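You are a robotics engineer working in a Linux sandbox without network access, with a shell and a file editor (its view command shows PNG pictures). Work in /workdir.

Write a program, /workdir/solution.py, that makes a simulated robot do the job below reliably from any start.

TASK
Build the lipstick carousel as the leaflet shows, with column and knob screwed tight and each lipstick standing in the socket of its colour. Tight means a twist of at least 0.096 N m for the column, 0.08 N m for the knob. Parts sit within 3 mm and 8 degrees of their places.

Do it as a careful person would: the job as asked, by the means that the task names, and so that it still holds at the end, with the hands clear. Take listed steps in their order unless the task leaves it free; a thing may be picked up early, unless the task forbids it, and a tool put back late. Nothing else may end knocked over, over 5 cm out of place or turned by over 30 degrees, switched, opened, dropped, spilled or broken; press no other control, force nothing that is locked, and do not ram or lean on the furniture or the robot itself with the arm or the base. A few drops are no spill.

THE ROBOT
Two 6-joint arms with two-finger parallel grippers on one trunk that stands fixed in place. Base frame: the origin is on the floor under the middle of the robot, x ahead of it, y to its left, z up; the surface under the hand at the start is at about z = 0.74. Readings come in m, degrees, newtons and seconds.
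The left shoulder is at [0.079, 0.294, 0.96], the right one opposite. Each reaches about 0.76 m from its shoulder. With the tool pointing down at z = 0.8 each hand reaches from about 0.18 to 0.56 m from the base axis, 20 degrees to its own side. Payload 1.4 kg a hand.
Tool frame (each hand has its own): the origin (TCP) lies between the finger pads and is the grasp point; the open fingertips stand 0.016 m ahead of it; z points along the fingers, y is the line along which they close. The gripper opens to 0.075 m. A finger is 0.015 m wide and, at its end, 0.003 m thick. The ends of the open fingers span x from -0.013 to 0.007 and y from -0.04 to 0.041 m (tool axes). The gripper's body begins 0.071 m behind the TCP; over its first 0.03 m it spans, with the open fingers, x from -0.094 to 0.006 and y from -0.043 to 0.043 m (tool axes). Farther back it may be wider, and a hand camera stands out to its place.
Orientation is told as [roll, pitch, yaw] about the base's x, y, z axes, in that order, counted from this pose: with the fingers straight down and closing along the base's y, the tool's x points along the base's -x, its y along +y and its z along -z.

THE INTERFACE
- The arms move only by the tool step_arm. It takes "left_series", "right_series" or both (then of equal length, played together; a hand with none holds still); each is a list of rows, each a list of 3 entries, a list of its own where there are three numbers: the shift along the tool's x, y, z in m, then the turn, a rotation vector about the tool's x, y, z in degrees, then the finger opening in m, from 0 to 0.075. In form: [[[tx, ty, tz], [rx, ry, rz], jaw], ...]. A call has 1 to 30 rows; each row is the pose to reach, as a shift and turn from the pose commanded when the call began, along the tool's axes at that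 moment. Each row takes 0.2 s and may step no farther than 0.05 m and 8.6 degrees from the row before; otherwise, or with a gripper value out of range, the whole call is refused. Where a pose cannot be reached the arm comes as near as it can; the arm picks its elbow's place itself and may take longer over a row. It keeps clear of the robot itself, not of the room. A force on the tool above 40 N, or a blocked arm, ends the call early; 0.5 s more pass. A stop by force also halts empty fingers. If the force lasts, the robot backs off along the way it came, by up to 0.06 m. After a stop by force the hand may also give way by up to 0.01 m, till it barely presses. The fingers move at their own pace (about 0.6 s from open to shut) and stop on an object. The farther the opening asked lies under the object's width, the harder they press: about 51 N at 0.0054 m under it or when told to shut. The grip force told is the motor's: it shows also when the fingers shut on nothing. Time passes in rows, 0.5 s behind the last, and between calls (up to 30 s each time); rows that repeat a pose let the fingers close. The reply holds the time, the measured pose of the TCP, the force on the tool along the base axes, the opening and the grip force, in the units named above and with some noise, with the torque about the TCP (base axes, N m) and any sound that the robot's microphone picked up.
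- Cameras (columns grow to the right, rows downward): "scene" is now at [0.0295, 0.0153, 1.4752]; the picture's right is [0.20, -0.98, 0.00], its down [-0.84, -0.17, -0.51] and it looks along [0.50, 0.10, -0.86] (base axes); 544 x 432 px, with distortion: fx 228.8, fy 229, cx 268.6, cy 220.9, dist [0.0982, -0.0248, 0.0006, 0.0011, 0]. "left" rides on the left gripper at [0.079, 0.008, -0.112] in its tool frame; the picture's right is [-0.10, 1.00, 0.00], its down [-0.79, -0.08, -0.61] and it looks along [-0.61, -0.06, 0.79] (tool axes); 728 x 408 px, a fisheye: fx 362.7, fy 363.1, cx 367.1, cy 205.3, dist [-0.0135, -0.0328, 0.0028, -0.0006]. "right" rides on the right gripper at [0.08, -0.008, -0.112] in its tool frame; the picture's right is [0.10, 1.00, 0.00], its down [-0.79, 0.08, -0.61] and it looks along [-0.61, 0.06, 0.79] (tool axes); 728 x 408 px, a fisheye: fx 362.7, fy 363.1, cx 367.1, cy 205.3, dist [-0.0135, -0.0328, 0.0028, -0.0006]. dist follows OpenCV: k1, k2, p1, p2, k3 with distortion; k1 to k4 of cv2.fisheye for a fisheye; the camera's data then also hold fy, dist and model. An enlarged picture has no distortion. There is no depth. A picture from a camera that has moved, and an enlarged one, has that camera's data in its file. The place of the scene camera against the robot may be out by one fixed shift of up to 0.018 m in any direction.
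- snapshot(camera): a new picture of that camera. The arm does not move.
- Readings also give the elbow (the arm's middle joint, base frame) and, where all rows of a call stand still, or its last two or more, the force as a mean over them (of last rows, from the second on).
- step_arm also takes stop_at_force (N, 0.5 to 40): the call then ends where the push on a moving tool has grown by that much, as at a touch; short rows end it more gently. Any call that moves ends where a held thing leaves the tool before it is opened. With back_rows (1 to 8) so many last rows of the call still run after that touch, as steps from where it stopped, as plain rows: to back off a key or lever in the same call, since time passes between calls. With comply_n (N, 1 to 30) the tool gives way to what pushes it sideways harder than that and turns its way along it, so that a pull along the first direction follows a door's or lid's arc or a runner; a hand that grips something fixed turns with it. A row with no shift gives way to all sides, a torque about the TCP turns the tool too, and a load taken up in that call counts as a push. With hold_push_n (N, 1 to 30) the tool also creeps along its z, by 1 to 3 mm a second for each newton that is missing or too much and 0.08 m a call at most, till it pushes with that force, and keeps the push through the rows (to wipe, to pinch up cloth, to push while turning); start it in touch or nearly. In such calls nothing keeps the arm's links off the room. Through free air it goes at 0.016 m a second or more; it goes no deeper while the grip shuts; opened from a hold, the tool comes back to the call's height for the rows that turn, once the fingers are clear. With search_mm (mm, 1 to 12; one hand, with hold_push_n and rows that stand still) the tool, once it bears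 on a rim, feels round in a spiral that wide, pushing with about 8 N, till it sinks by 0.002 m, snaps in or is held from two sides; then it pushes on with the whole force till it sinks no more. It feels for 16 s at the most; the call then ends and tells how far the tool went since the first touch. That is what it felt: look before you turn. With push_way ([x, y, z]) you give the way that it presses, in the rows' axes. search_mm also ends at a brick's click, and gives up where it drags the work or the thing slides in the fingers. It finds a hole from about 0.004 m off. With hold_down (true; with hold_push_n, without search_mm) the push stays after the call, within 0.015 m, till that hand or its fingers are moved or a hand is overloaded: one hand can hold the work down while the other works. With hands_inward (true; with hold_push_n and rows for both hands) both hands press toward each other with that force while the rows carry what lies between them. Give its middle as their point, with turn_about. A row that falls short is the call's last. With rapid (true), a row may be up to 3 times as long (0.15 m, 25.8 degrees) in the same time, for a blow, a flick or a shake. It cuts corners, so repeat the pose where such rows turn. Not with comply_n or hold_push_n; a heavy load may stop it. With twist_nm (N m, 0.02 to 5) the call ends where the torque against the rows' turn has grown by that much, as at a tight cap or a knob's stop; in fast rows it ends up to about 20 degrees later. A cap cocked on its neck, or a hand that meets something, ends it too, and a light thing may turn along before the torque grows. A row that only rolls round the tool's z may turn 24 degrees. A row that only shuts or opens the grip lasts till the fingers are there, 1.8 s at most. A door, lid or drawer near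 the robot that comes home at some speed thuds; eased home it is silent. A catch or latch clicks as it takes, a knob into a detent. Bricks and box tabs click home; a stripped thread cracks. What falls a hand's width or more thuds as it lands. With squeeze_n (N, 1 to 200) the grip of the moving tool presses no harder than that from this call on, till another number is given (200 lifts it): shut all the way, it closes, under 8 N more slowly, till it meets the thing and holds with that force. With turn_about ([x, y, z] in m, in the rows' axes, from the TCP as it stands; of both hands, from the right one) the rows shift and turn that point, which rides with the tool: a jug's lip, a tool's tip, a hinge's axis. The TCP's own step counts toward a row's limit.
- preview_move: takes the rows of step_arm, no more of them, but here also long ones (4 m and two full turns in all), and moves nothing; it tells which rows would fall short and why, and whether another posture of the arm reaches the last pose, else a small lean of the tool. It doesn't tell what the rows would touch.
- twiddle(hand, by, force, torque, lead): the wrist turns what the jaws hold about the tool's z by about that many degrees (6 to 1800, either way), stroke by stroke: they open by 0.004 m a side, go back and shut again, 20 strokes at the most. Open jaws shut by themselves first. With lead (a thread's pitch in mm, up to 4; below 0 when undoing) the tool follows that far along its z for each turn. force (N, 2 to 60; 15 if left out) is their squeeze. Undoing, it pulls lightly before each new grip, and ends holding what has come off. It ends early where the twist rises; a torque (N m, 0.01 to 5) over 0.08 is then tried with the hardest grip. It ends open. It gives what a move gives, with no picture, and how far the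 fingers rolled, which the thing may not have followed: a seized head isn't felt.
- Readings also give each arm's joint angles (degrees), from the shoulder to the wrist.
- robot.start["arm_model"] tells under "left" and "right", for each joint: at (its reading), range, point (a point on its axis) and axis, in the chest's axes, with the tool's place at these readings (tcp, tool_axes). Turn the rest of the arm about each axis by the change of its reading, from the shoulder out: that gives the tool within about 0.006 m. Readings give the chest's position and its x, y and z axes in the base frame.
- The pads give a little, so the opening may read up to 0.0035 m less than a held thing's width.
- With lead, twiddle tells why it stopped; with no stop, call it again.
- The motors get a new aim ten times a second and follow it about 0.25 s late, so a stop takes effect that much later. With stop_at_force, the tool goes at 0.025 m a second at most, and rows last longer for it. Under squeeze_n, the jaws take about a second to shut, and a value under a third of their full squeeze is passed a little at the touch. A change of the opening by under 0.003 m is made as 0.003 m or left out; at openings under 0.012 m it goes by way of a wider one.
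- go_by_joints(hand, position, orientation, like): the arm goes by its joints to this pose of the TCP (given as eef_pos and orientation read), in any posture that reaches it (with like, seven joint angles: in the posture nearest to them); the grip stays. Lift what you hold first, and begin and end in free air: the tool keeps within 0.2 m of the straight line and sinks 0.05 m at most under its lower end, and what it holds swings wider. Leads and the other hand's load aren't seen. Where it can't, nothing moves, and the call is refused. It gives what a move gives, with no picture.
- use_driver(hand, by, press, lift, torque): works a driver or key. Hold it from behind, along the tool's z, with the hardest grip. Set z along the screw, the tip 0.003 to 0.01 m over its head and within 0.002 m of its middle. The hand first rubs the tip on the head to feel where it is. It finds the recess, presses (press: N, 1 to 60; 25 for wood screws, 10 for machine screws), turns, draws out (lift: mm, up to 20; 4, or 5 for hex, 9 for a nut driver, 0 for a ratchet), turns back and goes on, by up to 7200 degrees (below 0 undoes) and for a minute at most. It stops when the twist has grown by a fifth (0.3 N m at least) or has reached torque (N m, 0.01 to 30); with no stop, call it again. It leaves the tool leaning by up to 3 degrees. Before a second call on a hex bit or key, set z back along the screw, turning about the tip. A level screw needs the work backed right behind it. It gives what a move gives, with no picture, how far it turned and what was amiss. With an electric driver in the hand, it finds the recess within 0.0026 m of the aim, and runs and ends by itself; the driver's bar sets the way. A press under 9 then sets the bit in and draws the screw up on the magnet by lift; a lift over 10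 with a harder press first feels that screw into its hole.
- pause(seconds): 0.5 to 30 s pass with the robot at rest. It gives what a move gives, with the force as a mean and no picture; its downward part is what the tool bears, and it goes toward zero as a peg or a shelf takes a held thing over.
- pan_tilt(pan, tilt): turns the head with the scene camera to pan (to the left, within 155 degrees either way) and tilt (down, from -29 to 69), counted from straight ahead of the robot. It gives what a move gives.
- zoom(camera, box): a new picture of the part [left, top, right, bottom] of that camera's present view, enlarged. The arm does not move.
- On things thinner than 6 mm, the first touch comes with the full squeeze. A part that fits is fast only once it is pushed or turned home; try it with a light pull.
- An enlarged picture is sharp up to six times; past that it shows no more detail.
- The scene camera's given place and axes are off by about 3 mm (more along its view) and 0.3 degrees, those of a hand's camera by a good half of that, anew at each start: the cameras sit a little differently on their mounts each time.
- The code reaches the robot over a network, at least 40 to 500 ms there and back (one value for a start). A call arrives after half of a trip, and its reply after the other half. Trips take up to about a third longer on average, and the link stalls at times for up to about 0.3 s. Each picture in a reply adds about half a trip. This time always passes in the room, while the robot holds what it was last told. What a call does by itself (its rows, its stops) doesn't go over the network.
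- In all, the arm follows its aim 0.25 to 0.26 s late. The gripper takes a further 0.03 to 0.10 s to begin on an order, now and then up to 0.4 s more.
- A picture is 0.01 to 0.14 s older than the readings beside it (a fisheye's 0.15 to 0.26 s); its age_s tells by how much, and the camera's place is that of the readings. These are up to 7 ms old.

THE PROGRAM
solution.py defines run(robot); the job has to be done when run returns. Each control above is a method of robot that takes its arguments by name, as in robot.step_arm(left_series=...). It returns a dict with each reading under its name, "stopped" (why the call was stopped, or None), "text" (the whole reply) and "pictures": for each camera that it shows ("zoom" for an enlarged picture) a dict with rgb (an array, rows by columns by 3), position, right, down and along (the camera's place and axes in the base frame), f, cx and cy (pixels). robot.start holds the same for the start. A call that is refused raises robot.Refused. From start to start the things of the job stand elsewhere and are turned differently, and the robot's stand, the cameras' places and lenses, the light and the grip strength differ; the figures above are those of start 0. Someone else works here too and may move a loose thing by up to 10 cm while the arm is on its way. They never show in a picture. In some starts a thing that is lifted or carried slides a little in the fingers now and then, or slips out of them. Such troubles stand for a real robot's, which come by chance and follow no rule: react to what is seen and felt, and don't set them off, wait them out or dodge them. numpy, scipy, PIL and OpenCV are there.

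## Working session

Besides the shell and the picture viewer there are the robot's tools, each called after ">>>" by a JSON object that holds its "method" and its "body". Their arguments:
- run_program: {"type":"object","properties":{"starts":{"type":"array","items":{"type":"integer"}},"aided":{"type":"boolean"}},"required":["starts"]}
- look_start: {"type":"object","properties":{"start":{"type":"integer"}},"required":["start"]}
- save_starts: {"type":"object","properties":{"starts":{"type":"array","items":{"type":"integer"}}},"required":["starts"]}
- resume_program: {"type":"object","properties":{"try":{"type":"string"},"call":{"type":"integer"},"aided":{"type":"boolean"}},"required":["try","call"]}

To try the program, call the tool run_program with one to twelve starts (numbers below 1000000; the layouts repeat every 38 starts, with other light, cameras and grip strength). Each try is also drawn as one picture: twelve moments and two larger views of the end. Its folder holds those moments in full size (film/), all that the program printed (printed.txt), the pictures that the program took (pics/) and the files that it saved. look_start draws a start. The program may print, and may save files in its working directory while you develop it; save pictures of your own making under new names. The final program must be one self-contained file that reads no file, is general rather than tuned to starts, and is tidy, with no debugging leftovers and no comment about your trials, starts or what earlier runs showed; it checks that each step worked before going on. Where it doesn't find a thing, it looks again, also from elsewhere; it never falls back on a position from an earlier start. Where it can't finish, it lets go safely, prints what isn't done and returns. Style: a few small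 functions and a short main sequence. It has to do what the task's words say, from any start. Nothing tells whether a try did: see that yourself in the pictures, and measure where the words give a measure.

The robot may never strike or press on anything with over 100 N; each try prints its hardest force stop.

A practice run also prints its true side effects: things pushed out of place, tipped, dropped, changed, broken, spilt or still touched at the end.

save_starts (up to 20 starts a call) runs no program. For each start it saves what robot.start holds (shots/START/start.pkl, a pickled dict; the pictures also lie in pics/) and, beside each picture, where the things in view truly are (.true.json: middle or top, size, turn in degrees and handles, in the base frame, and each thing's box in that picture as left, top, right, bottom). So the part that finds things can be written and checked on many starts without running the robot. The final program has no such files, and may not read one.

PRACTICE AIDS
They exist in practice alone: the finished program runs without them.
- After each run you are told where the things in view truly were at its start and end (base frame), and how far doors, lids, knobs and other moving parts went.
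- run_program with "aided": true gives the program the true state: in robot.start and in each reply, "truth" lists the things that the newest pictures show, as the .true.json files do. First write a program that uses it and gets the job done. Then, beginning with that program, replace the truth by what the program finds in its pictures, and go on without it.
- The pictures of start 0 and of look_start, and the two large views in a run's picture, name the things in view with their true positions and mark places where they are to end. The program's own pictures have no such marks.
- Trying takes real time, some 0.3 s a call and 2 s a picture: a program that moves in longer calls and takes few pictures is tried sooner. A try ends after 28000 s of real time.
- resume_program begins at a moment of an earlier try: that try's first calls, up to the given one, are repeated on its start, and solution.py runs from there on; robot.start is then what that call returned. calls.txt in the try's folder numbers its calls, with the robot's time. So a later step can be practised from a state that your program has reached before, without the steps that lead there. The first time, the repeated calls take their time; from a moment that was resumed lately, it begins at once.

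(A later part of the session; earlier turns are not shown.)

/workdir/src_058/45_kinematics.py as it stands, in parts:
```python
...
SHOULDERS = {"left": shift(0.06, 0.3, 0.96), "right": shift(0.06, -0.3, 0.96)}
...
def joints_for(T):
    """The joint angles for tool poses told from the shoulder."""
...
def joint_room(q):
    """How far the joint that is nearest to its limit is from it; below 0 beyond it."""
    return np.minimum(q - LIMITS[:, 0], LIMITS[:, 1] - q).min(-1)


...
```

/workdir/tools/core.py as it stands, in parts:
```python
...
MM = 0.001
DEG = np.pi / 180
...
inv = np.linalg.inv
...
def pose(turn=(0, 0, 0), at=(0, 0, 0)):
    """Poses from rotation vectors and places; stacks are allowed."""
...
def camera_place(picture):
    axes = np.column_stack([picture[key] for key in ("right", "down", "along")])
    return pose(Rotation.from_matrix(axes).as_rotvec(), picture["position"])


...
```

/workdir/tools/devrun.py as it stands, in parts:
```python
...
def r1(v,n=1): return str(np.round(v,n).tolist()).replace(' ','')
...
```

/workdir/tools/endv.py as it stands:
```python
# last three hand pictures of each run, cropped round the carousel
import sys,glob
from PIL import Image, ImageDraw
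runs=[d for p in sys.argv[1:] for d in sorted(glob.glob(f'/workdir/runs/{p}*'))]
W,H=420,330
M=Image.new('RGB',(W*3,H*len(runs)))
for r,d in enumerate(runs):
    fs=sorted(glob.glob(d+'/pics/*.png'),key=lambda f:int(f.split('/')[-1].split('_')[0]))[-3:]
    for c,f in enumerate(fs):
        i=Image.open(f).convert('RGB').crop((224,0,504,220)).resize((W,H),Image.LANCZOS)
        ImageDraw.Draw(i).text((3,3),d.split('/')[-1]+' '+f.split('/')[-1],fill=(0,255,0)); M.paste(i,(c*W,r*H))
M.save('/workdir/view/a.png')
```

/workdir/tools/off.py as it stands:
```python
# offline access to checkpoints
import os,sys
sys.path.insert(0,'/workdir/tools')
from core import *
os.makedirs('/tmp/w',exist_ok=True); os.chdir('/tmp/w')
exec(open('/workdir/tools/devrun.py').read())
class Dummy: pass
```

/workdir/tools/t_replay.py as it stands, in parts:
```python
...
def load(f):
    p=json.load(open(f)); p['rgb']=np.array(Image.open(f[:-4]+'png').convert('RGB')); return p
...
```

View /workdir/view/a.png

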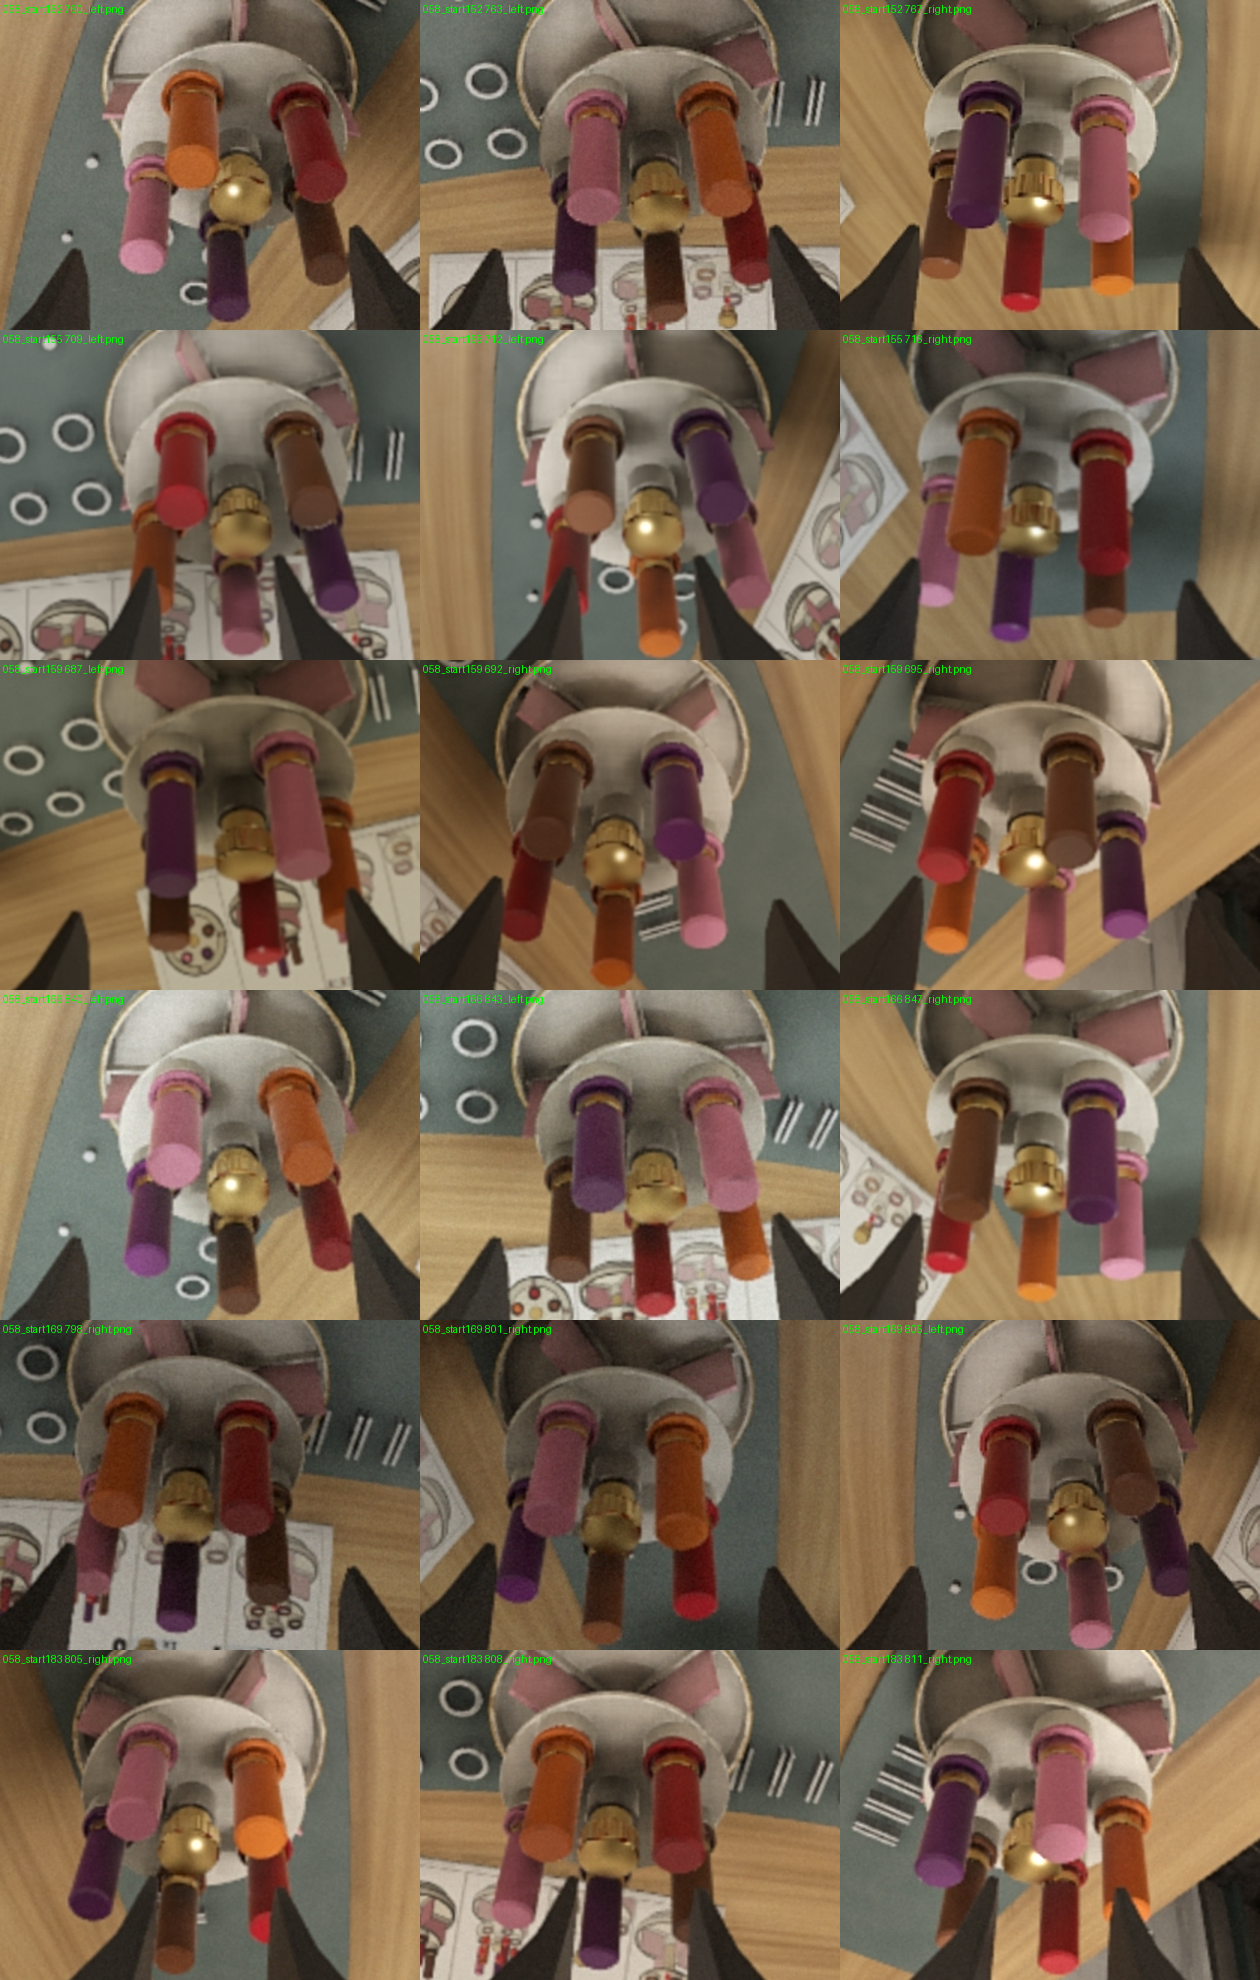

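>>> {"method": "run_program", "body": {"starts": [192,195,200,206,210,219]}}

```text
start 192: the program ran to its end; ended at 1280 s after 572 calls; force stops 0; side effects: none; picture: runs/059_start192/film.png
truly, at the start (base frame, m): bearing ring middle [0.345, 0.178, 0.756], turned 113.0 degrees; lower tier middle [0.345, 0.36, 0.767], turned 58.0 degrees; divider middle [0.428, 0.218, 0.782], turned 0.0 degrees; divider middle [0.428, 0.188, 0.782], turned 0.0 degrees; divider middle [0.428, 0.158, 0.782], turned 0.0 degrees; divider middle [0.428, 0.128, 0.782], turned 0.0 degrees; upper tier middle [0.489, -0.28, 0.763], turned -44.0 degrees; lipstick middle [0.231, 0.077, 0.75], turned 93.0 degrees; lipstick middle [0.469, -0.021, 0.788], turned 167.0 degrees; lipstick middle [0.255, -0.161, 0.776], turned 131.0 degrees; lipstick middle [0.516, -0.098, 0.75], turned -90.0 degrees; lipstick middle [0.385, -0.155, 0.788], turned -32.0 degrees; column middle [0.295, -0.083, 0.764], turned 3.0 degrees; knob middle [0.335, -0.131, 0.766], turned -178.0 degrees; carousel foot middle [0.38, 0.04, 0.785], turned -90.0 degrees; carousel board middle [0.38, 0.04, 0.752], turned -90.0 degrees
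truly, at the end (base frame, m): lower tier middle [0.38, 0.04, 0.791], turned 20.0 degrees; divider middle [0.396, -0.004, 0.811], turned -70.0 degrees; divider middle [0.336, 0.026, 0.811], turned 20.0 degrees; divider middle [0.367, 0.084, 0.811], turned -70.0 degrees; upper tier middle [0.38, 0.04, 0.87], turned -12.0 degrees; lipstick middle [0.23, 0.459, 0.75], turned 59.0 degrees; lipstick middle [0.469, -0.021, 0.788], turned 167.0 degrees; lipstick middle [0.255, -0.161, 0.776], turned 131.0 degrees; lipstick middle [0.516, -0.098, 0.75], turned -90.0 degrees; lipstick middle [0.385, -0.155, 0.788], turned -32.0 degrees; column middle [0.381, 0.04, 0.851], turned 147.0 degrees; knob middle [0.381, 0.04, 0.897], turned -158.0 degrees; carousel foot middle [0.381, 0.04, 0.785], turned -91.0 degrees; carousel board middle [0.38, 0.04, 0.752], turned -90.0 degrees
truly, parts that move: bathroom door turns from 0 (shut) to 100 (open) degrees: 0 at the start, 0 to 0 on the way, 0 at the end
Stopped because things have moved. Not done: build in red lipstick, build in orange lipstick, build in pink lipstick, build in purple lipstick, build in brown lipstick.

start 195: the program ran to its end; ended at 1619 s after 717 calls; force stops 0; side effects: none; picture: runs/059_start195/film.png
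truly, at the start (base frame, m): bearing ring middle [0.363, 0.102, 0.756], turned -96.0 degrees; lower tier middle [0.411, 0.305, 0.767], turned 5.0 degrees; divider middle [0.428, 0.168, 0.782], turned 0.0 degrees; divider middle [0.428, 0.138, 0.782], turned 0.0 degrees; divider middle [0.428, 0.108, 0.782], turned 0.0 degrees; divider middle [0.428, 0.078, 0.782], turned 0.0 degrees; upper tier middle [0.34, -0.352, 0.764], turned 146.0 degrees; lipstick middle [0.425, -0.103, 0.788], turned -9.0 degrees; lipstick middle [0.466, -0.08, 0.788], turned -19.0 degrees; lipstick middle [0.516, -0.212, 0.755], turned 48.0 degrees; lipstick middle [0.23, -0.103, 0.75], turned -91.0 degrees; lipstick middle [0.446, -0.17, 0.788], turned -90.0 degrees; column middle [0.274, -0.153, 0.764], turned 78.0 degrees; knob middle [0.318, -0.2, 0.766], turned -90.0 degrees; carousel foot middle [0.38, -0.01, 0.785], turned -90.0 degrees; carousel board middle [0.38, -0.01, 0.752], turned -90.0 degrees
truly, at the end (base frame, m): lower tier middle [0.381, -0.009, 0.791], turned -101.0 degrees; divider middle [0.37, -0.054, 0.811], turned -101.0 degrees; divider middle [0.426, -0.015, 0.811], turned -11.0 degrees; divider middle [0.39, 0.036, 0.811], turned -101.0 degrees; divider middle [0.336, 0.0, 0.811], turned -11.0 degrees; upper tier middle [0.381, -0.009, 0.87], turned 172.0 degrees; lipstick middle [0.387, 0.032, 0.899], turned -113.0 degrees; lipstick middle [0.344, 0.009, 0.899], turned 29.0 degrees; lipstick middle [0.353, -0.039, 0.899], turned 19.0 degrees; lipstick middle [0.401, -0.046, 0.899], turned 46.0 degrees; lipstick middle [0.423, -0.002, 0.899], turned -49.0 degrees; column middle [0.381, -0.009, 0.851], turned -140.0 degrees; knob middle [0.381, -0.009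, 0.897], turned -163.0 degrees; carousel foot middle [0.381, -0.009, 0.785], turned -91.0 degrees; carousel board middle [0.38, -0.01, 0.752], turned -90.0 degrees

start 200: the program ran to its end; ended at 1667 s after 684 calls; force stops 0; side effects: none; picture: runs/059_start200/film.png
truly, at the start (base frame, m): bearing ring middle [0.368, 0.258, 0.756], turned -90.0 degrees; lower tier middle [0.436, 0.461, 0.767], turned 48.0 degrees; divider middle [0.478, 0.318, 0.782], turned 0.0 degrees; divider middle [0.478, 0.288, 0.782], turned 0.0 degrees; divider middle [0.478, 0.258, 0.782], turned 0.0 degrees; divider middle [0.478, 0.228, 0.782], turned 0.0 degrees; upper tier middle [0.484, -0.207, 0.764], turned 110.0 degrees; lipstick middle [0.384, 0.009, 0.788], turned 39.0 degrees; lipstick middle [0.452, 0.053, 0.788], turned 116.0 degrees; lipstick middle [0.279, -0.156, 0.75], turned 91.0 degrees; lipstick middle [0.434, 0.006, 0.788], turned 45.0 degrees; lipstick middle [0.491, -0.046, 0.788], turned -63.0 degrees; column middle [0.619, -0.063, 0.752], turned -16.0 degrees; knob middle [0.285, -0.027, 0.754], turned -122.0 degrees; carousel foot middle [0.43, 0.14, 0.785], turned -90.0 degrees; carousel board middle [0.43, 0.14, 0.752], turned -90.0 degrees
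truly, at the end (base frame, m): lower tier middle [0.43, 0.139, 0.791], turned -70.0 degrees; divider middle [0.473, 0.155, 0.811], turned 20.0 degrees; divider middle [0.446, 0.097, 0.811], turned -70.0 degrees; divider middle [0.415, 0.183, 0.811], turned -70.0 degrees; divider middle [0.387, 0.124, 0.811], turned 20.0 degrees; upper tier middle [0.431, 0.139, 0.87], turned 90.0 degrees; lipstick middle [0.473, 0.14, 0.899], turned 39.0 degrees; lipstick middle [0.444, 0.18, 0.899], turned 8.0 degrees; lipstick middle [0.397, 0.164, 0.899], turned -61.0 degrees; lipstick middle [0.397, 0.115, 0.899], turned 13.0 degrees; lipstick middle [0.444, 0.099, 0.899], turned -12.0 degrees; column middle [0.431, 0.139, 0.851], turned -147.0 degrees; knob middle [0.431, 0.139, 0.897], turned 30.0 degrees; carousel foot middle [0.431, 0.139, 0.785], turned -91.0 degrees; carousel board middle [0.43, 0.14, 0.752], turned -90.0 degrees

start 206: the program ran to its end; ended at 1462 s after 698 calls; force stops 0; side effects: none; picture: runs/059_start206/film.png
truly, at the start (base frame, m): bearing ring middle [0.42, 0.291, 0.756], turned -169.0 degrees; lower tier middle [0.517, 0.482, 0.767], turned 81.0 degrees; divider middle [0.528, 0.318, 0.782], turned 0.0 degrees; divider middle [0.528, 0.288, 0.782], turned 0.0 degrees; divider middle [0.528, 0.258, 0.782], turned 0.0 degrees; divider middle [0.528, 0.228, 0.782], turned 0.0 degrees; upper tier middle [0.516, -0.138, 0.764], turned -94.0 degrees; lipstick middle [0.45, -0.245, 0.788], turned 127.0 degrees; lipstick middle [0.493, 0.351, 0.788], turned -180.0 degrees; lipstick middle [0.608, -0.143, 0.776], turned -125.0 degrees; lipstick middle [0.575, 0.156, 0.788], turned 90.0 degrees; lipstick middle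 [0.546, -0.02, 0.788], turned -90.0 degrees; column middle [0.418, 0.032, 0.795], turned -90.0 degrees; knob middle [0.337, -0.03, 0.754], turned -111.0 degrees; carousel foot middle [0.48, 0.14, 0.785], turned -90.0 degrees; carousel board middle [0.48, 0.14, 0.752], turned -90.0 degrees
truly, at the end (base frame, m): lower tier middle [0.48, 0.14, 0.791], turned -161.0 degrees; divider middle [0.494, 0.097, 0.811], turned -71.0 degrees; divider middle [0.522, 0.157, 0.811], turned 19.0 degrees; divider middle [0.468, 0.185, 0.811], turned -71.0 degrees; divider middle [0.436, 0.125, 0.811], turned 19.0 degrees; upper tier middle [0.48, 0.14, 0.87], turned -51.0 degrees; lipstick middle [0.448, 0.114, 0.899], turned 122.0 degrees; lipstick middle [0.496, 0.101, 0.899], turned -166.0 degrees; lipstick middle [0.523, 0.142, 0.899], turned -151.0 degrees; lipstick middle [0.491, 0.181, 0.899], turned -26.0 degrees; lipstick middle [0.444, 0.162, 0.899], turned -131.0 degrees; column middle [0.48, 0.139, 0.851], turned -65.0 degrees; knob middle [0.48, 0.139, 0.897], turned 151.0 degrees; carousel foot middle [0.48, 0.139, 0.785], turned -91.0 degrees; carousel board middle [0.48, 0.14, 0.752], turned -90.0 degrees

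start 210: the program ran to its end; ended at 1661 s after 700 calls; force stops 0; side effects: none; picture: runs/059_start210/film.png
truly, at the start (base frame, m): bearing ring middle [0.39, 0.236, 0.756], turned 90.0 degrees; lower tier middle [0.505, 0.445, 0.767], turned -38.0 degrees; divider middle [0.528, 0.318, 0.782], turned 0.0 degrees; divider middle [0.528, 0.288, 0.782], turned 0.0 degrees; divider middle [0.528, 0.258, 0.782], turned 0.0 degrees; divider middle [0.528, 0.228, 0.782], turned 0.0 degrees; upper tier middle [0.525, -0.214, 0.764], turned -59.0 degrees; lipstick middle [0.617, 0.269, 0.75], turned -89.0 degrees; lipstick middle [0.505, -0.041, 0.788], turned 117.0 degrees; lipstick middle [0.365, -0.134, 0.776], turned -145.0 degrees; lipstick middle [0.495, 0.005, 0.788], turned 44.0 degrees; lipstick middle [0.471, 0.246, 0.788], turned 130.0 degrees; column middle [0.444, 0.036, 0.764], turned -48.0 degrees; knob middle [0.445, -0.03, 0.766], turned -127.0 degrees; carousel foot middle [0.48, 0.14, 0.785], turned -90.0 degrees; carousel board middle [0.48, 0.14, 0.752], turned -90.0 degrees
truly, at the end (base frame, m): lower tier middle [0.481, 0.139, 0.791], turned 109.0 degrees; divider middle [0.493, 0.095, 0.811], turned -71.0 degrees; divider middle [0.524, 0.153, 0.811], turned 19.0 degrees; divider middle [0.463, 0.182, 0.811], turned -71.0 degrees; divider middle [0.438, 0.125, 0.811], turned 19.0 degrees; upper tier middle [0.48, 0.139, 0.87], turned -95.0 degrees; lipstick middle [0.438, 0.142, 0.899], turned 16.0 degrees; lipstick middle [0.464, 0.099, 0.899], turned 95.0 degrees; lipstick middle [0.512, 0.111, 0.899], turned -54.0 degrees; lipstick middle [0.516, 0.16, 0.899], turned 65.0 degrees; lipstick middle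 [0.47, 0.179, 0.899], turned -108.0 degrees; column middle [0.48, 0.139, 0.851], turned 140.0 degrees; knob middle [0.48, 0.139, 0.897], turned -134.0 degrees; carousel foot middle [0.48, 0.139, 0.785], turned -93.0 degrees; carousel board middle [0.48, 0.14, 0.752], turned -90.0 degrees

start 219: the program ran to its end; ended at 1651 s after 720 calls; force stops 0; side effects: none; picture: runs/059_start219/film.png
truly, at the start (base frame, m): bearing ring middle [0.333, 0.205, 0.756], turned 164.0 degrees; lower tier middle [0.394, 0.472, 0.767], turned 10.0 degrees; divider middle [0.478, 0.268, 0.782], turned 0.0 degrees; divider middle [0.478, 0.238, 0.782], turned 0.0 degrees; divider middle [0.478, 0.208, 0.782], turned 0.0 degrees; divider middle [0.478, 0.178, 0.782], turned 0.0 degrees; upper tier middle [0.397, -0.226, 0.764], turned -126.0 degrees; lipstick middle [0.582, 0.254, 0.75], turned -88.0 degrees; lipstick middle [0.41, 0.221, 0.788], turned -166.0 degrees; lipstick middle [0.519, -0.198, 0.788], turned 67.0 degrees; lipstick middle [0.281, 0.096, 0.75], turned 91.0 degrees; lipstick middle [0.32, -0.077, 0.776], turned 149.0 degrees; column middle [0.329, -0.022, 0.764], turned -124.0 degrees; knob middle [0.393, -0.086, 0.766], turned 160.0 degrees; carousel foot middle [0.43, 0.09, 0.785], turned -90.0 degrees; carousel board middle [0.43, 0.09, 0.752], turned -90.0 degrees
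truly, at the end (base frame, m): lower tier middle [0.432, 0.09, 0.791], turned -72.0 degrees; divider middle [0.444, 0.045, 0.811], turned -72.0 degrees; divider middle [0.418, 0.133, 0.811], turned -72.0 degrees; divider middle [0.388, 0.075, 0.811], turned 18.0 degrees; upper tier middle [0.433, 0.089, 0.87], turned -121.0 degrees; lipstick middle [0.397, 0.111, 0.899], turned -75.0 degrees; lipstick middle [0.401, 0.061, 0.899], turned 143.0 degrees; lipstick middle [0.449, 0.051, 0.899], turned 30.0 degrees; lipstick middle [0.475, 0.093, 0.899], turned -155.0 degrees; lipstick middle [0.442, 0.131, 0.899], turned -78.0 degrees; column middle [0.433, 0.09, 0.851], turned 77.0 degrees; knob middle [0.433, 0.09, 0.897], turned 115.0 degrees; carousel foot middle [0.433, 0.09, 0.785], turned -93.0 degrees; carousel board middle [0.43, 0.09, 0.752], turned -90.0 degrees
truly, parts that move: bathroom door turns from 0 (shut) to 100 (open) degrees: 0 at the start, 0 to 0 on the way, 0 at the end
```

```bash
cd /workdir; export PYTHONPATH=$PYTHONPATH:/workdir/tools OMP_NUM_THREADS=1; awk 'NR%4==1' /tmp/mem.txt | tail -12; python tools/endv.py 059; tail -130 runs/059_start192/calls.txt | awk '{printf "%s:%s:%s ",$1,$2,substr($4,1,4)}'; ls runs/059_start192/pics | grep png | tail -45 | tr '\n' ' '
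```

```text
17:19 293 3691 0.07 16
17:25 2214 1770 0.62 16 15 357 15 358 15 349 15 334 15 15 342 355
17:31 2514 1470 0.17 16 15 395 15 397 15 409 15 390 15 15 391 417
17:37 2544 1439 0.39 16 15 395 15 397 15 409 15 404 15 15 418 417
17:43 2544 1440 0.12 16 15 395 15 397 15 409 15 404 15 15 418 417
17:49 2473 1511 0.16 16 15 395 15 397 15 409 15 339 15 15 418 417
17:55 2441 1543 0.30 16 15 395 15 397 15 409 15 339 15 15 418 417
18:01 1749 2235 0.52 16 15 376 15 339 15 15 418 417
18:07 311 3672 0.02 16
443:984.7:step 444:986.6:step 445:992.6:step 446:993.7:step 447:995.8:step 448:1001.5:step 449:1003.1:step 450:1009.0:step 451:1011.1:step 452:1016.9:step 453:1018.2:step 454:1024.1:step 455:1026.2:step 456:1032.0:step 457:1033.9:step 458:1039.9:step 459:1042.0:step 460:1047.7:step 461:1049.7:step 462:1055.6:step 463:1056.7:step 464:1058.8:step 465:1064.5:step 466:1066.1:step 467:1072.0:step 468:1073.1:step 469:1075.2:step 470:1081.0:step 471:1082.3:step 472:1088.2:step 473:1089.3:step 474:1091.5:step 475:1097.2:step 476:1098.8:step 477:1104.7:step 478:1107.1:step 479:1112.8:step 480:1114.3:step 481:1120.2:step 482:1121.3:step 483:1123.5:step 484:1129.2:step 485:1131.2:step 486:1137.1:step 487:1138.2:step 488:1140.7:step 489:1146.5:step 490:1148.0:step 491:1153.9:step 492:1155.0:step 493:1157.1:step 494:1159.5:step 495:1161.0:step 496:1163.5:step 497:1166.0:step 498:1167.8:step 499:1169.3:step 500:1171.2:step 501:1172.9:step 502:1175.7:step 503:1177.2:step 504:1180.1:step 505:1182.2:step 506:1183.4:paus 507:1183.7:snap 508:1189.4:step 509:1194.3:step 510:1195.5:paus 511:1195.7:snap 512:1200.3:step 513:1201.5:paus 514:1201.7:snap 515:1209.2:step 516:1213.5:step 517:1217.0:step 518:1218.4:paus 519:1218.6:snap 520:1220.3:step 521:1221.5:paus 522:1221.7:snap 523:1223.6:step 524:1224.8:paus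 525:1225.0:snap 526:1226.7:step 527:1227.9:paus 528:1228.2:snap 529:1229.9:step 530:1231.1:paus 531:1231.3:snap 532:1233.2:step 533:1234.4:paus 534:1234.6:snap 535:1236.4:step 536:1237.6:paus 537:1237.8:snap 538:1239.4:step 539:1240.7:paus 540:1240.9:snap 541:1242.5:step 542:1243.7:paus 543:1243.9:snap 544:1245.5:step 545:1246.8:paus 546:1247.0:snap 547:1248.8:step 548:1250.0:paus 549:1250.3:snap 550:1251.9:step 551:1253.1:paus 552:1253.3:snap 553:1254.9:step 554:1256.1:paus 555:1256.4:snap 556:1257.9:step 557:1259.1:paus 558:1259.4:snap 559:1261.0:step 560:1262.2:paus 561:1262.4:snap 562:1264.4:step 563:1265.6:paus 564:1265.8:snap 565:1267.6:step 566:1268.8:paus 567:1269.1:snap 568:1271.0:step 569:1272.2:paus 570:1272.4:snap 571:1276.5:step 572:1280.2:step 273_left.png 289_right.png 291_left.png 295_left.png 299_left.png 303_left.png 308_right.png 316_right.png 345_right.png 367_right.png 370_right.png 374_left.png 422_left.png 427_right.png 435_left.png 438_right.png 451_left.png 453_right.png 457_left.png 465_right.png 467_left.png 483_right.png 485_left.png 489_left.png 564_left.png 568_right.png 571_right.png 577_left.png 580_left.png 583_left.png 586_left.png 589_left.png 592_left.png 595_left.png 598_left.png 601_left.png 604_left.png 607_left.png 610_left.png 613_left.png 616_left.png 619_left.png 622_left.png 625_left.png 628_left.png 
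```

View /workdir/view/a.png

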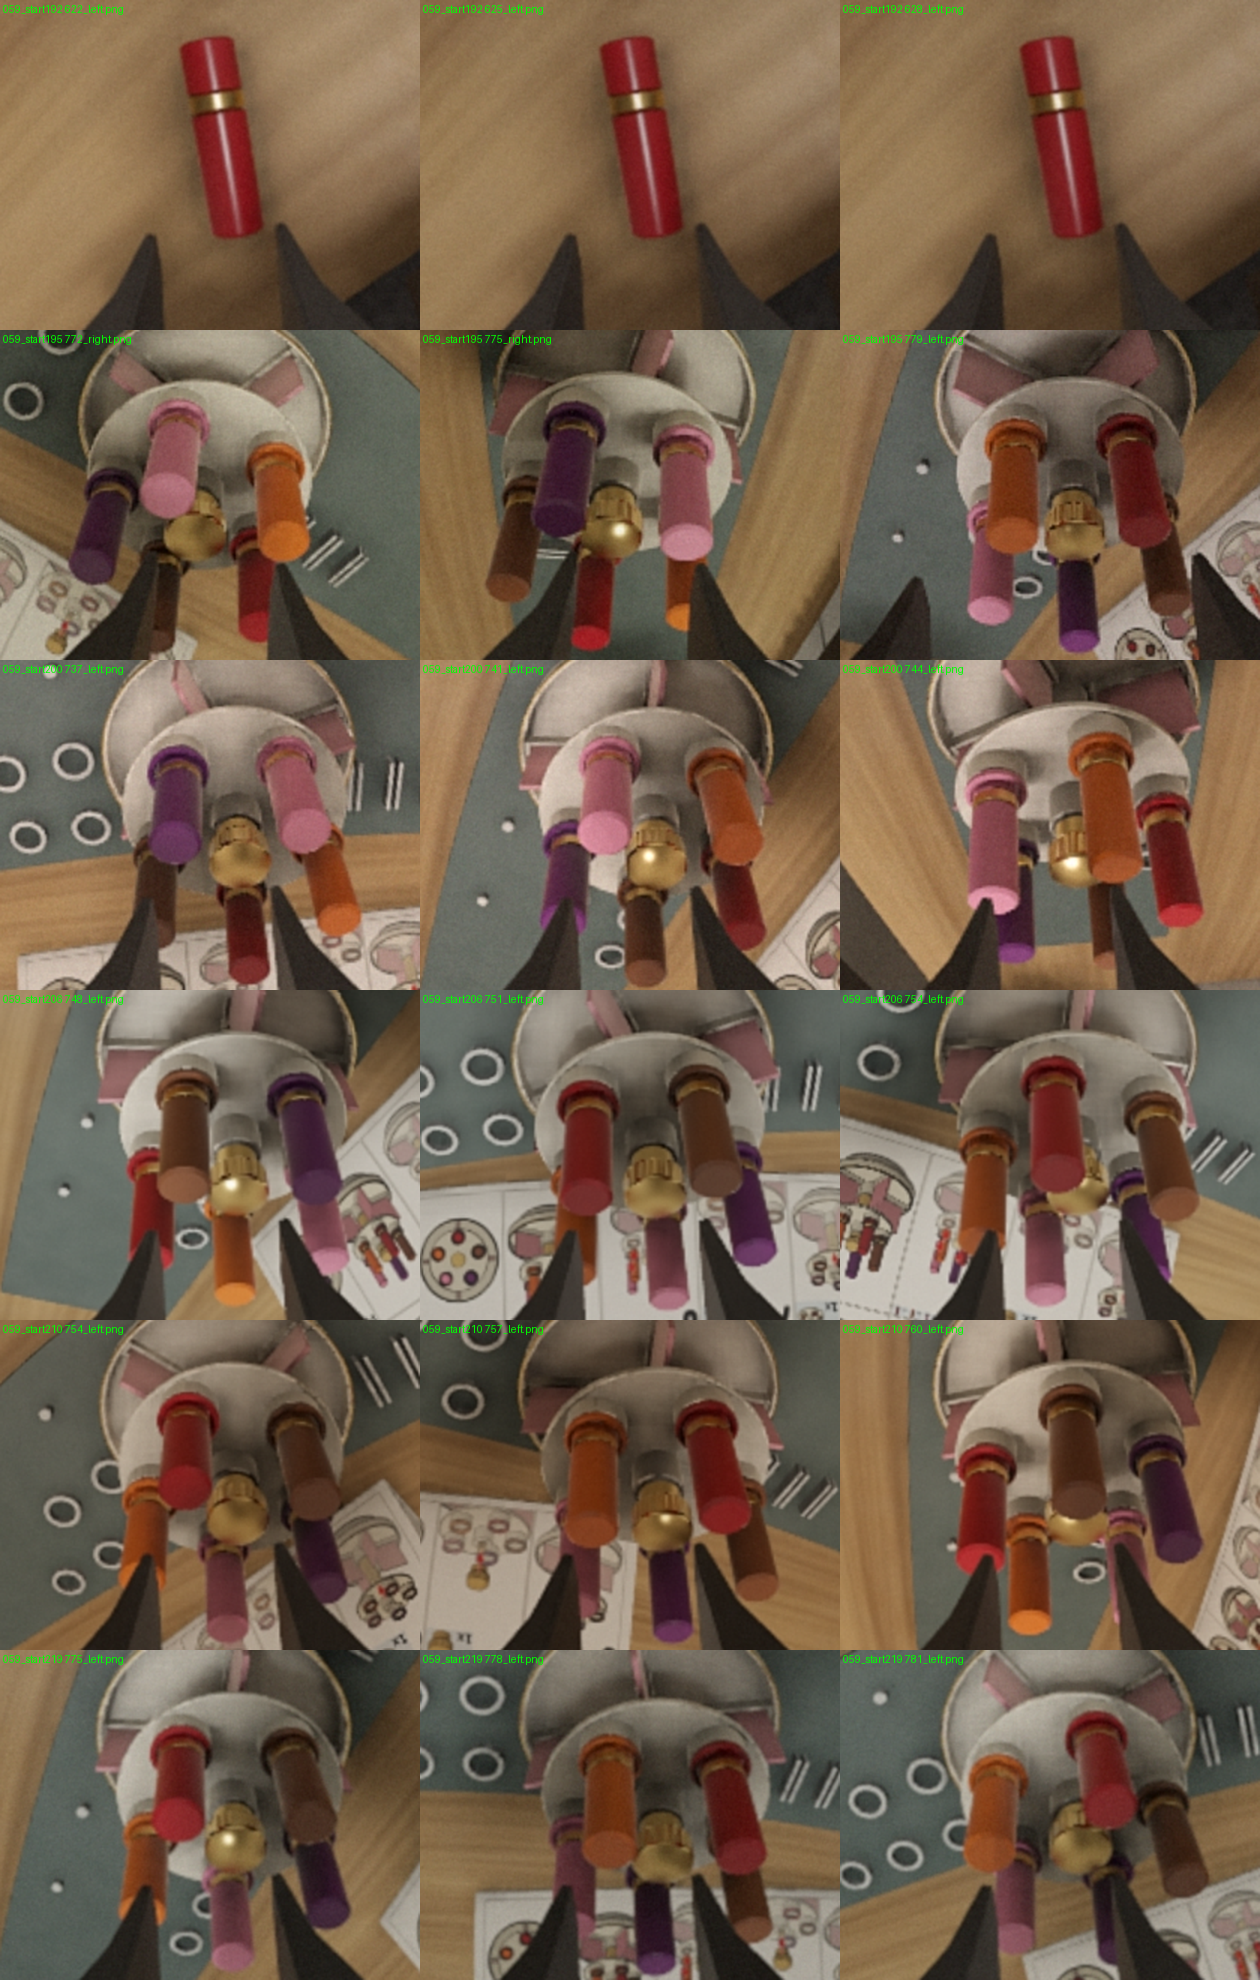

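View /workdir/runs/059_start192/film.png

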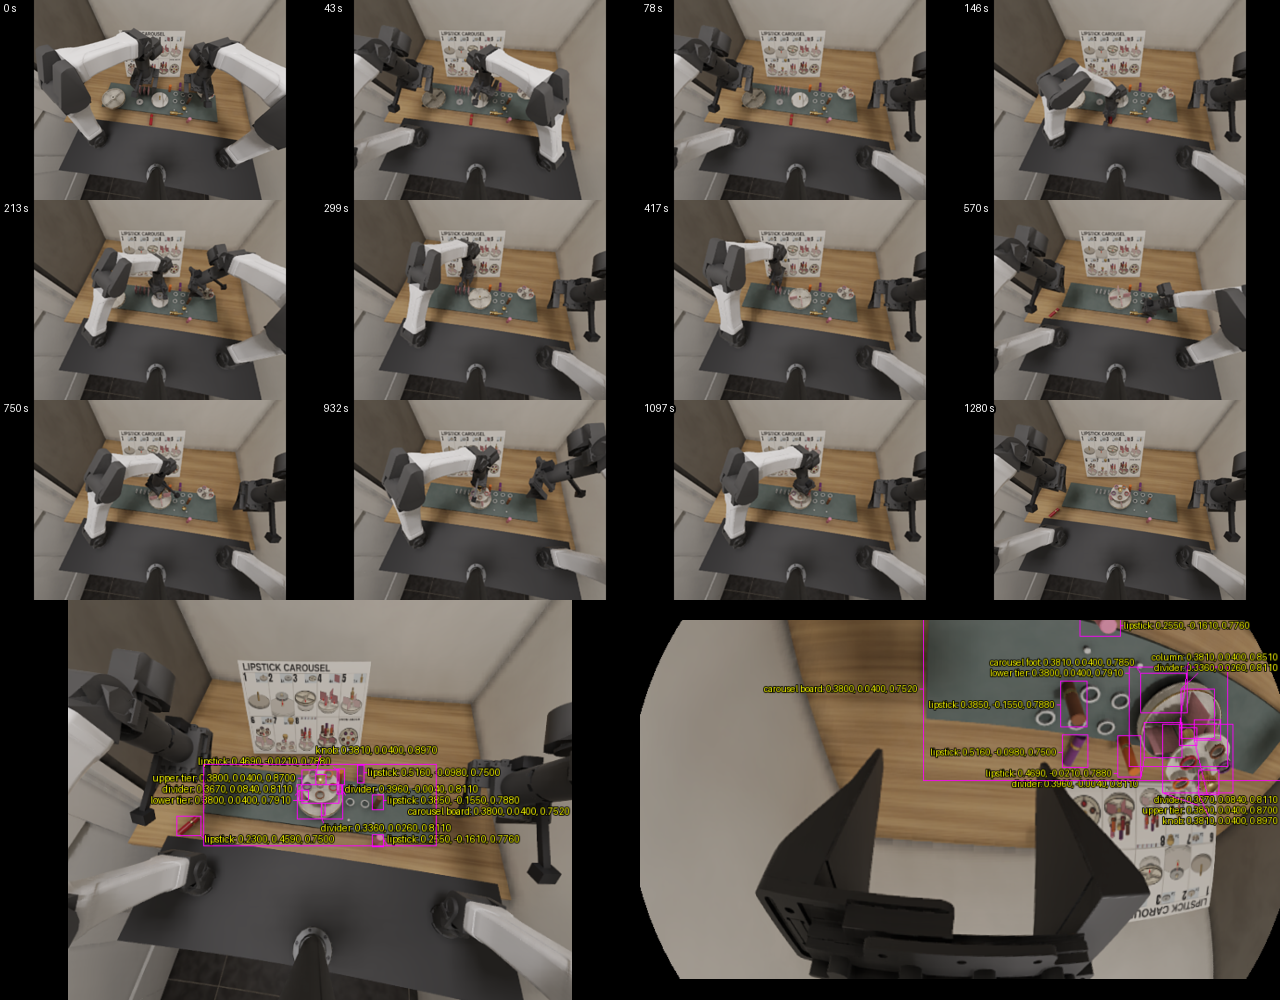

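```bash
cd /workdir; export PYTHONPATH=$PYTHONPATH:/workdir/tools OMP_NUM_THREADS=1; ls runs/059_start192 runs/059_start192/pics | head -20; cat runs/059_start192/pics/628_left.json | head -c 900; echo; cat src/45_kinematics.py; cat > tools/t_192.py <<'E'
from off import *
import glob
d='/workdir/runs/059_start192/pics/'
M=np.eye(4); M[:3,:3]=np.column_stack([[-0.10,1.00,0.00],[-0.79,-0.08,-0.61],[-0.61,-0.06,0.79]]); M=pose(Rotation.from_matrix(M[:3,:3]).as_rotvec(),[0.079,0.008,-0.112])
for f in sorted(glob.glob(d+'*_left.json'),key=lambda f:int(f.split('/')[-1].split('_')[0])):
    n=int(f.split('/')[-1].split('_')[0])
    if n<570 and not 40<n<110: continue
    j=json.load(open(f)); T=camera_place(j)@inv(M); q=joints_for(inv(SHOULDERS['left'])@T)
    print(n,r1(T[:3,3]/MM),'z',r1(T[:3,2],2),'x',r1(T[:3,0],2),'q',r1(q/DEG),round(joint_room(q)/DEG,1),'cam',r1(np.array(j['position'])/MM,0))
E
python tools/t_192.py
```

```text
runs/059_start192:
calls.txt
film
film.png
pics
printed.txt
solution.py

runs/059_start192/pics:
000_left.json
000_left.png
000_right.json
000_right.png
000_scene.json
000_scene.png
007_left.json
007_left.png
011_left.json
011_left.png
017_right.json
{"position": [0.2174, 0.4146, 0.9443], "right": [-0.6376, -0.7404, -0.2127], "down": [-0.7554, 0.5468, 0.3609], "along": [-0.1509, 0.3908, -0.9081], "f": 362.7, "cx": 367.1, "cy": 205.3, "fy": 363.1, "dist": [-0.0135, -0.0328, 0.0028, -0.0006], "model": "fisheye", "age_s": 0.23}
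# ---------------------------------------------------------------- the arm's geometry

DOWN = spin(Y, np.pi)
SHOULDERS = {"left": shift(0.06, 0.3, 0.96), "right": shift(0.06, -0.3, 0.96)}
AXES = [Z, Y, Y, Y, X, Z]
LINKS = np.array([(0, 0, 0), (20, 0, 0), (0, 0, 264), (245, 0, 60), (0, 0, -74), (0, 0, 0)]) * MM
WRIST = np.array([-44, 0, -166.3]) * MM
LIMITS = np.array([(-120, 120), (-85, 112), (-66, 81), (-170, -9), (-72, 72), (-110, 110)]) * DEG
# Balls that fill the arm: the link, the place in it and the radius.
ARM_BALLS = np.array([(1, 0, 0, z, 42) for z in (110, 160, 210)] + [(2, 0, 0, 0, 52), (2, 20, 0, 55, 48)]
                     + [(2, x, 0, 60, 36) for x in (70, 115, 160, 205)]
                     + [(3, 0, 0, 0, 42), (3, 35, 0, -35, 36), (3, 45, 0, -74, 38)])


def link_frames(q):
    """The frames of the six links and of the tool, told from the shoulder."""
    frames = [np.eye(4)]
    for joint, (axis, link) in enumerate(zip(AXES, LINKS)):
        frames.append(frames[-1] @ pose(np.multiply.outer(q[..., joint], axis), link))
    return frames[1:] + [frames[-1] @ DOWN @ pose(at=-WRIST)]


def joints_for(T):
    """The joint angles for tool poses told from the shoulder."""
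    x, y, z = np.moveaxis(carry(T, WRIST), -1, 0)
    pan = np.arctan2(y, x)
    R = spin(Z, -pan) @ T @ DOWN
    pitch = np.arctan2(R[..., 0, 2], R[..., 2, 2])
    lean = -np.arcsin(np.clip(R[..., 1, 2], -1, 1))
    roll = np.arctan2(R[..., 1, 0], R[..., 1, 1])
    out = np.hypot(x, y) - LINKS[1, 0] - LINKS[4, 2] * np.sin(pitch)
    up = z - LINKS[4, 2] * np.cos(pitch)
    upper, fore = norm(LINKS[2]), norm(LINKS[3])
    bend = np.arccos(np.clip((out ** 2 + up ** 2 - upper ** 2 - fore ** 2) / (2 * upper * fore), -1, 1))
    shoulder = np.arctan2(out, up) - np.arctan2(fore * np.sin(bend), upper + fore * np.cos(bend))
    elbow = bend - np.arctan2(LINKS[3, 0], LINKS[3, 2])
    return np.stack([pan, shoulder, elbow, pitch - shoulder - elbow, lean, roll], -1)


def joint_room(q):
    """How far the joint that is nearest to its limit is from it; below 0 beyond it."""
    return np.minimum(q - LIMITS[:, 0], LIMITS[:, 1] - q).min(-1)


def arm_centres(q):
    """Where the middles of the arm's balls are, told from the shoulder."""
    frames = link_frames(q)
    return np.stack([carry(frames[ball[0]], ball[1:4] * MM) for ball in ARM_BALLS], -2)


class Calibration:
    """A Kalman filter that learns where a tool truly is for given readings of the motors.

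    Its state: six joint offsets, the sag of three joints, the first joint's play, and twists of
    the shoulder, of the tool and of a small rest that changes as the arm moves on.
    """

    DOUBT = np.r_[np.r_[[1.0] * 3, [2.5] * 3, [0.6] * 3, 0.03, [0.4] * 3] * DEG, [12 * MM] * 3,
                  [0.08 * DEG] * 3, 1 * MM, 1 * MM, 3 * MM, [0.09 * DEG] * 3, [0.55 * MM] * 3]
    PLAY = 0.1 * DEG

    def __init__(self, shoulder):
        self.shoulder, self.state, self.doubt = shoulder, np.zeros(28), np.diag(self.DOUBT ** 2)
        self.play = 0.0

    def tool(self, q, state=None):
        state = self.state if state is None else state
        offsets, sag, play, base, tool, rest = np.split(state, [6, 9, 10, 16, 22], -1)
        out = np.stack([norm(T[..., :2, 3], axis=-1) for T in link_frames(q)], -1)
        q = q + offsets
        q[..., 1:4] += sag * (out[..., 6:] - out[..., 1:4]) / 0.3
        q[..., 0] -= (self.PLAY + play[..., 0]) * self.play
        T = nudge(self.shoulder, base) @ link_frames(q)[-1] @ pose(tool[..., :3], tool[..., 3:])
        return nudge(T, rest)

    def reading_for(self, T, rounds=6):
        """The poses, told from the shoulder, that the motors read when the tool is truly at T."""
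        reading = inv(self.shoulder) @ T
        for _ in range(rounds):
            q = joints_for(reading)
            reading = link_frames(q)[-1] @ inv(self.tool(q)) @ T
        return reading

    def slope(self, q):
        return gap(self.tool(q), self.tool(q, self.state + 1e-5 * np.eye(28))).T / 1e-5

    def moved(self, way):
        """Takes note that the joints went through these angles."""
        steps = np.diff(way, axis=0)
        for turn in steps[:, 0]:
            self.play = np.clip(self.play + turn / self.PLAY, -1, 1)
        kept = np.r_[np.ones(22), np.full(6, np.exp(-0.05 - norm(steps, axis=1).sum() / 0.8))]
        self.doubt = np.outer(kept, kept) * self.doubt + np.diag((1 - kept ** 2) * self.DOUBT ** 2)
        self.state = kept * self.state

    def learn(self, q, seen, info):
        """Takes in a pose of the tool that a picture gave, with what it tells about each twist."""
        before = self.state
        for _ in range(3):
            slope = self.slope(q)
            gain = self.doubt @ slope.T @ np.linalg.solve(info @ slope @ self.doubt @ slope.T + np.eye(6), info)
            self.state = before + gain @ (gap(self.tool(q), seen) + slope @ (self.state - before))
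        self.doubt = self.doubt - gain @ slope @ self.doubt
        self.doubt = (self.doubt + self.doubt.T) / 2
47 [242.6,94.2,897.0] z [-0.01,-0.03,-1.0] x [-0.26,0.97,-0.02] q [-51.3,11.4,21.0,-33.3,-1.4,-23.7] 24.3 cam [231.0,176.0,1007.0]
51 [206.5,212.9,898.3] z [0.02,-0.0,-1.0] x [-1.0,0.01,-0.02] q [-24.9,-11.7,43.8,-33.0,0.2,24.0] 24.0 cam [126.0,222.0,1009.0]
55 [238.6,347.5,898.1] z [0.0,0.02,-1.0] x [-0.51,-0.86,-0.02] q [22.4,-9.2,41.9,-33.1,0.9,37.2] 24.1 cam [192.0,281.0,1009.0]
59 [450.6,379.1,898.2] z [0.03,0.01,-1.0] x [-0.96,-0.27,-0.03] q [11.7,38.6,-18.8,-21.5,0.4,3.7] 12.5 cam [369.0,364.0,1008.0]
63 [445.1,226.5,896.9] z [0.01,-0.01,-1.0] x [-0.96,0.27,-0.02] q [-11.1,37.7,-16.9,-21.8,-0.6,-4.8] 12.8 cam [370.0,257.0,1007.0]
67 [192.5,27.0,924.1] z [0.01,0.03,-1.0] x [-0.71,-0.7,-0.03] q [-56.6,6.9,19.9,-25.6,1.3,101.2] 8.8 cam [130.0,-26.0,1034.0]
71 [224.7,77.5,811.8] z [-0.25,-0.01,-0.97] x [-0.97,-0.04,0.25] q [-41.4,28.7,23.5,-41.8,-9.9,43.1] 32.8 cam [175.0,83.0,940.0]
80 [213.4,465.9,791.0] z [-0.22,0.1,-0.97] x [-0.84,0.49,0.24] q [29.3,19.9,44.0,-55.5,11.5,-58.4] 37.0 cam [176.0,500.0,919.0]
88 [223.5,462.1,808.4] z [-0.23,0.11,-0.97] x [-0.83,0.5,0.26] q [26.9,18.2,41.1,-50.2,11.9,-56.8] 39.9 cam [188.0,496.0,937.0]
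92 [345.7,179.9,820.6] z [-0.01,0.01,-1.0] x [0.57,0.82,0.0] q [-31.0,18.7,31.4,-49.1,0.1,-93.7] 16.3 cam [399.0,239.0,933.0]
106 [381.7,40.7,855.6] z [-0.0,-0.0,-1.0] x [-0.87,-0.49,0.01] q [-33.3,39.7,-10.5,-29.1,-0.3,62.8] 20.1 cam [310.0,9.0,968.0]
577 [201.1,465.5,817.9] z [0.34,-0.02,-0.94] x [0.75,-0.6,0.29] q [75.3,2.1,60.1,-66.0,-19.7,68.6] 20.9 cam [218.0,415.0,944.0]
580 [201.1,465.5,817.9] z [0.34,-0.02,-0.94] x [0.75,-0.59,0.29] q [75.3,2.1,60.1,-66.0,-19.7,68.6] 20.9 cam [218.0,415.0,944.0]
583 [201.1,465.4,817.8] z [0.34,-0.02,-0.94] x [0.75,-0.59,0.29] q [75.3,2.1,60.1,-66.1,-19.7,68.6] 20.9 cam [218.0,415.0,944.0]
586 [201.1,465.3,817.8] z [0.34,-0.02,-0.94] x [0.75,-0.59,0.29] q [75.3,2.1,60.1,-66.1,-19.7,68.6] 20.9 cam [218.0,415.0,944.0]
589 [201.1,465.3,817.8] z [0.34,-0.02,-0.94] x [0.75,-0.59,0.29] q [75.3,2.1,60.1,-66.1,-19.7,68.6] 20.9 cam [218.0,415.0,944.0]
592 [201.1,465.3,817.8] z [0.34,-0.02,-0.94] x [0.75,-0.59,0.29] q [75.3,2.1,60.1,-66.1,-19.7,68.6] 20.9 cam [218.0,415.0,944.0]
595 [201.1,465.3,817.8] z [0.34,-0.02,-0.94] x [0.75,-0.59,0.29] q [75.3,2.1,60.1,-66.1,-19.7,68.6] 20.9 cam [218.0,415.0,944.0]
598 [201.1,465.3,817.8] z [0.34,-0.02,-0.94] x [0.75,-0.59,0.29] q [75.3,2.1,60.1,-66.1,-19.7,68.6] 20.9 cam [218.0,415.0,944.0]
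601 [201.0,465.3,817.8] z [0.34,-0.02,-0.94] x [0.75,-0.59,0.29] q [75.4,2.1,60.1,-66.0,-19.7,68.6] 20.9 cam [217.0,415.0,944.0]
604 [201.0,465.3,817.8] z [0.34,-0.02,-0.94] x [0.75,-0.59,0.29] q [75.4,2.1,60.1,-66.0,-19.7,68.6] 20.9 cam [217.0,415.0,944.0]
607 [201.0,465.3,817.8] z [0.34,-0.02,-0.94] x [0.75,-0.59,0.29] q [75.4,2.1,60.1,-66.0,-19.7,68.6] 20.9 cam [217.0,415.0,944.0]
610 [201.0,465.3,817.8] z [0.34,-0.02,-0.94] x [0.75,-0.59,0.29] q [75.4,2.1,60.1,-66.0,-19.7,68.6] 20.9 cam [217.0,415.0,944.0]
613 [201.0,465.3,817.8] z [0.34,-0.02,-0.94] x [0.75,-0.59,0.29] q [75.4,2.1,60.1,-66.0,-19.7,68.6] 20.9 cam [217.0,415.0,944.0]
616 [201.0,465.3,817.8] z [0.34,-0.02,-0.94] x [0.75,-0.59,0.29] q [75.4,2.1,60.1,-66.0,-19.7,68.6] 20.9 cam [217.0,415.0,944.0]
619 [201.0,465.3,817.8] z [0.34,-0.02,-0.94] x [0.75,-0.59,0.29] q [75.4,2.1,60.1,-66.0,-19.7,68.6] 20.9 cam [217.0,415.0,944.0]
622 [201.0,465.3,817.8] z [0.34,-0.02,-0.94] x [0.75,-0.59,0.29] q [75.4,2.1,60.1,-66.0,-19.7,68.6] 20.9 cam [217.0,415.0,944.0]
625 [201.0,465.3,817.8] z [0.34,-0.02,-0.94] x [0.75,-0.59,0.29] q [75.4,2.1,60.1,-66.0,-19.7,68.6] 20.9 cam [217.0,415.0,944.0]
628 [201.0,465.3,817.8] z [0.34,-0.02,-0.94] x [0.75,-0.59,0.29] q [75.4,2.1,60.1,-66.0,-19.7,68.6] 20.9 cam [217.0,415.0,944.0]
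```

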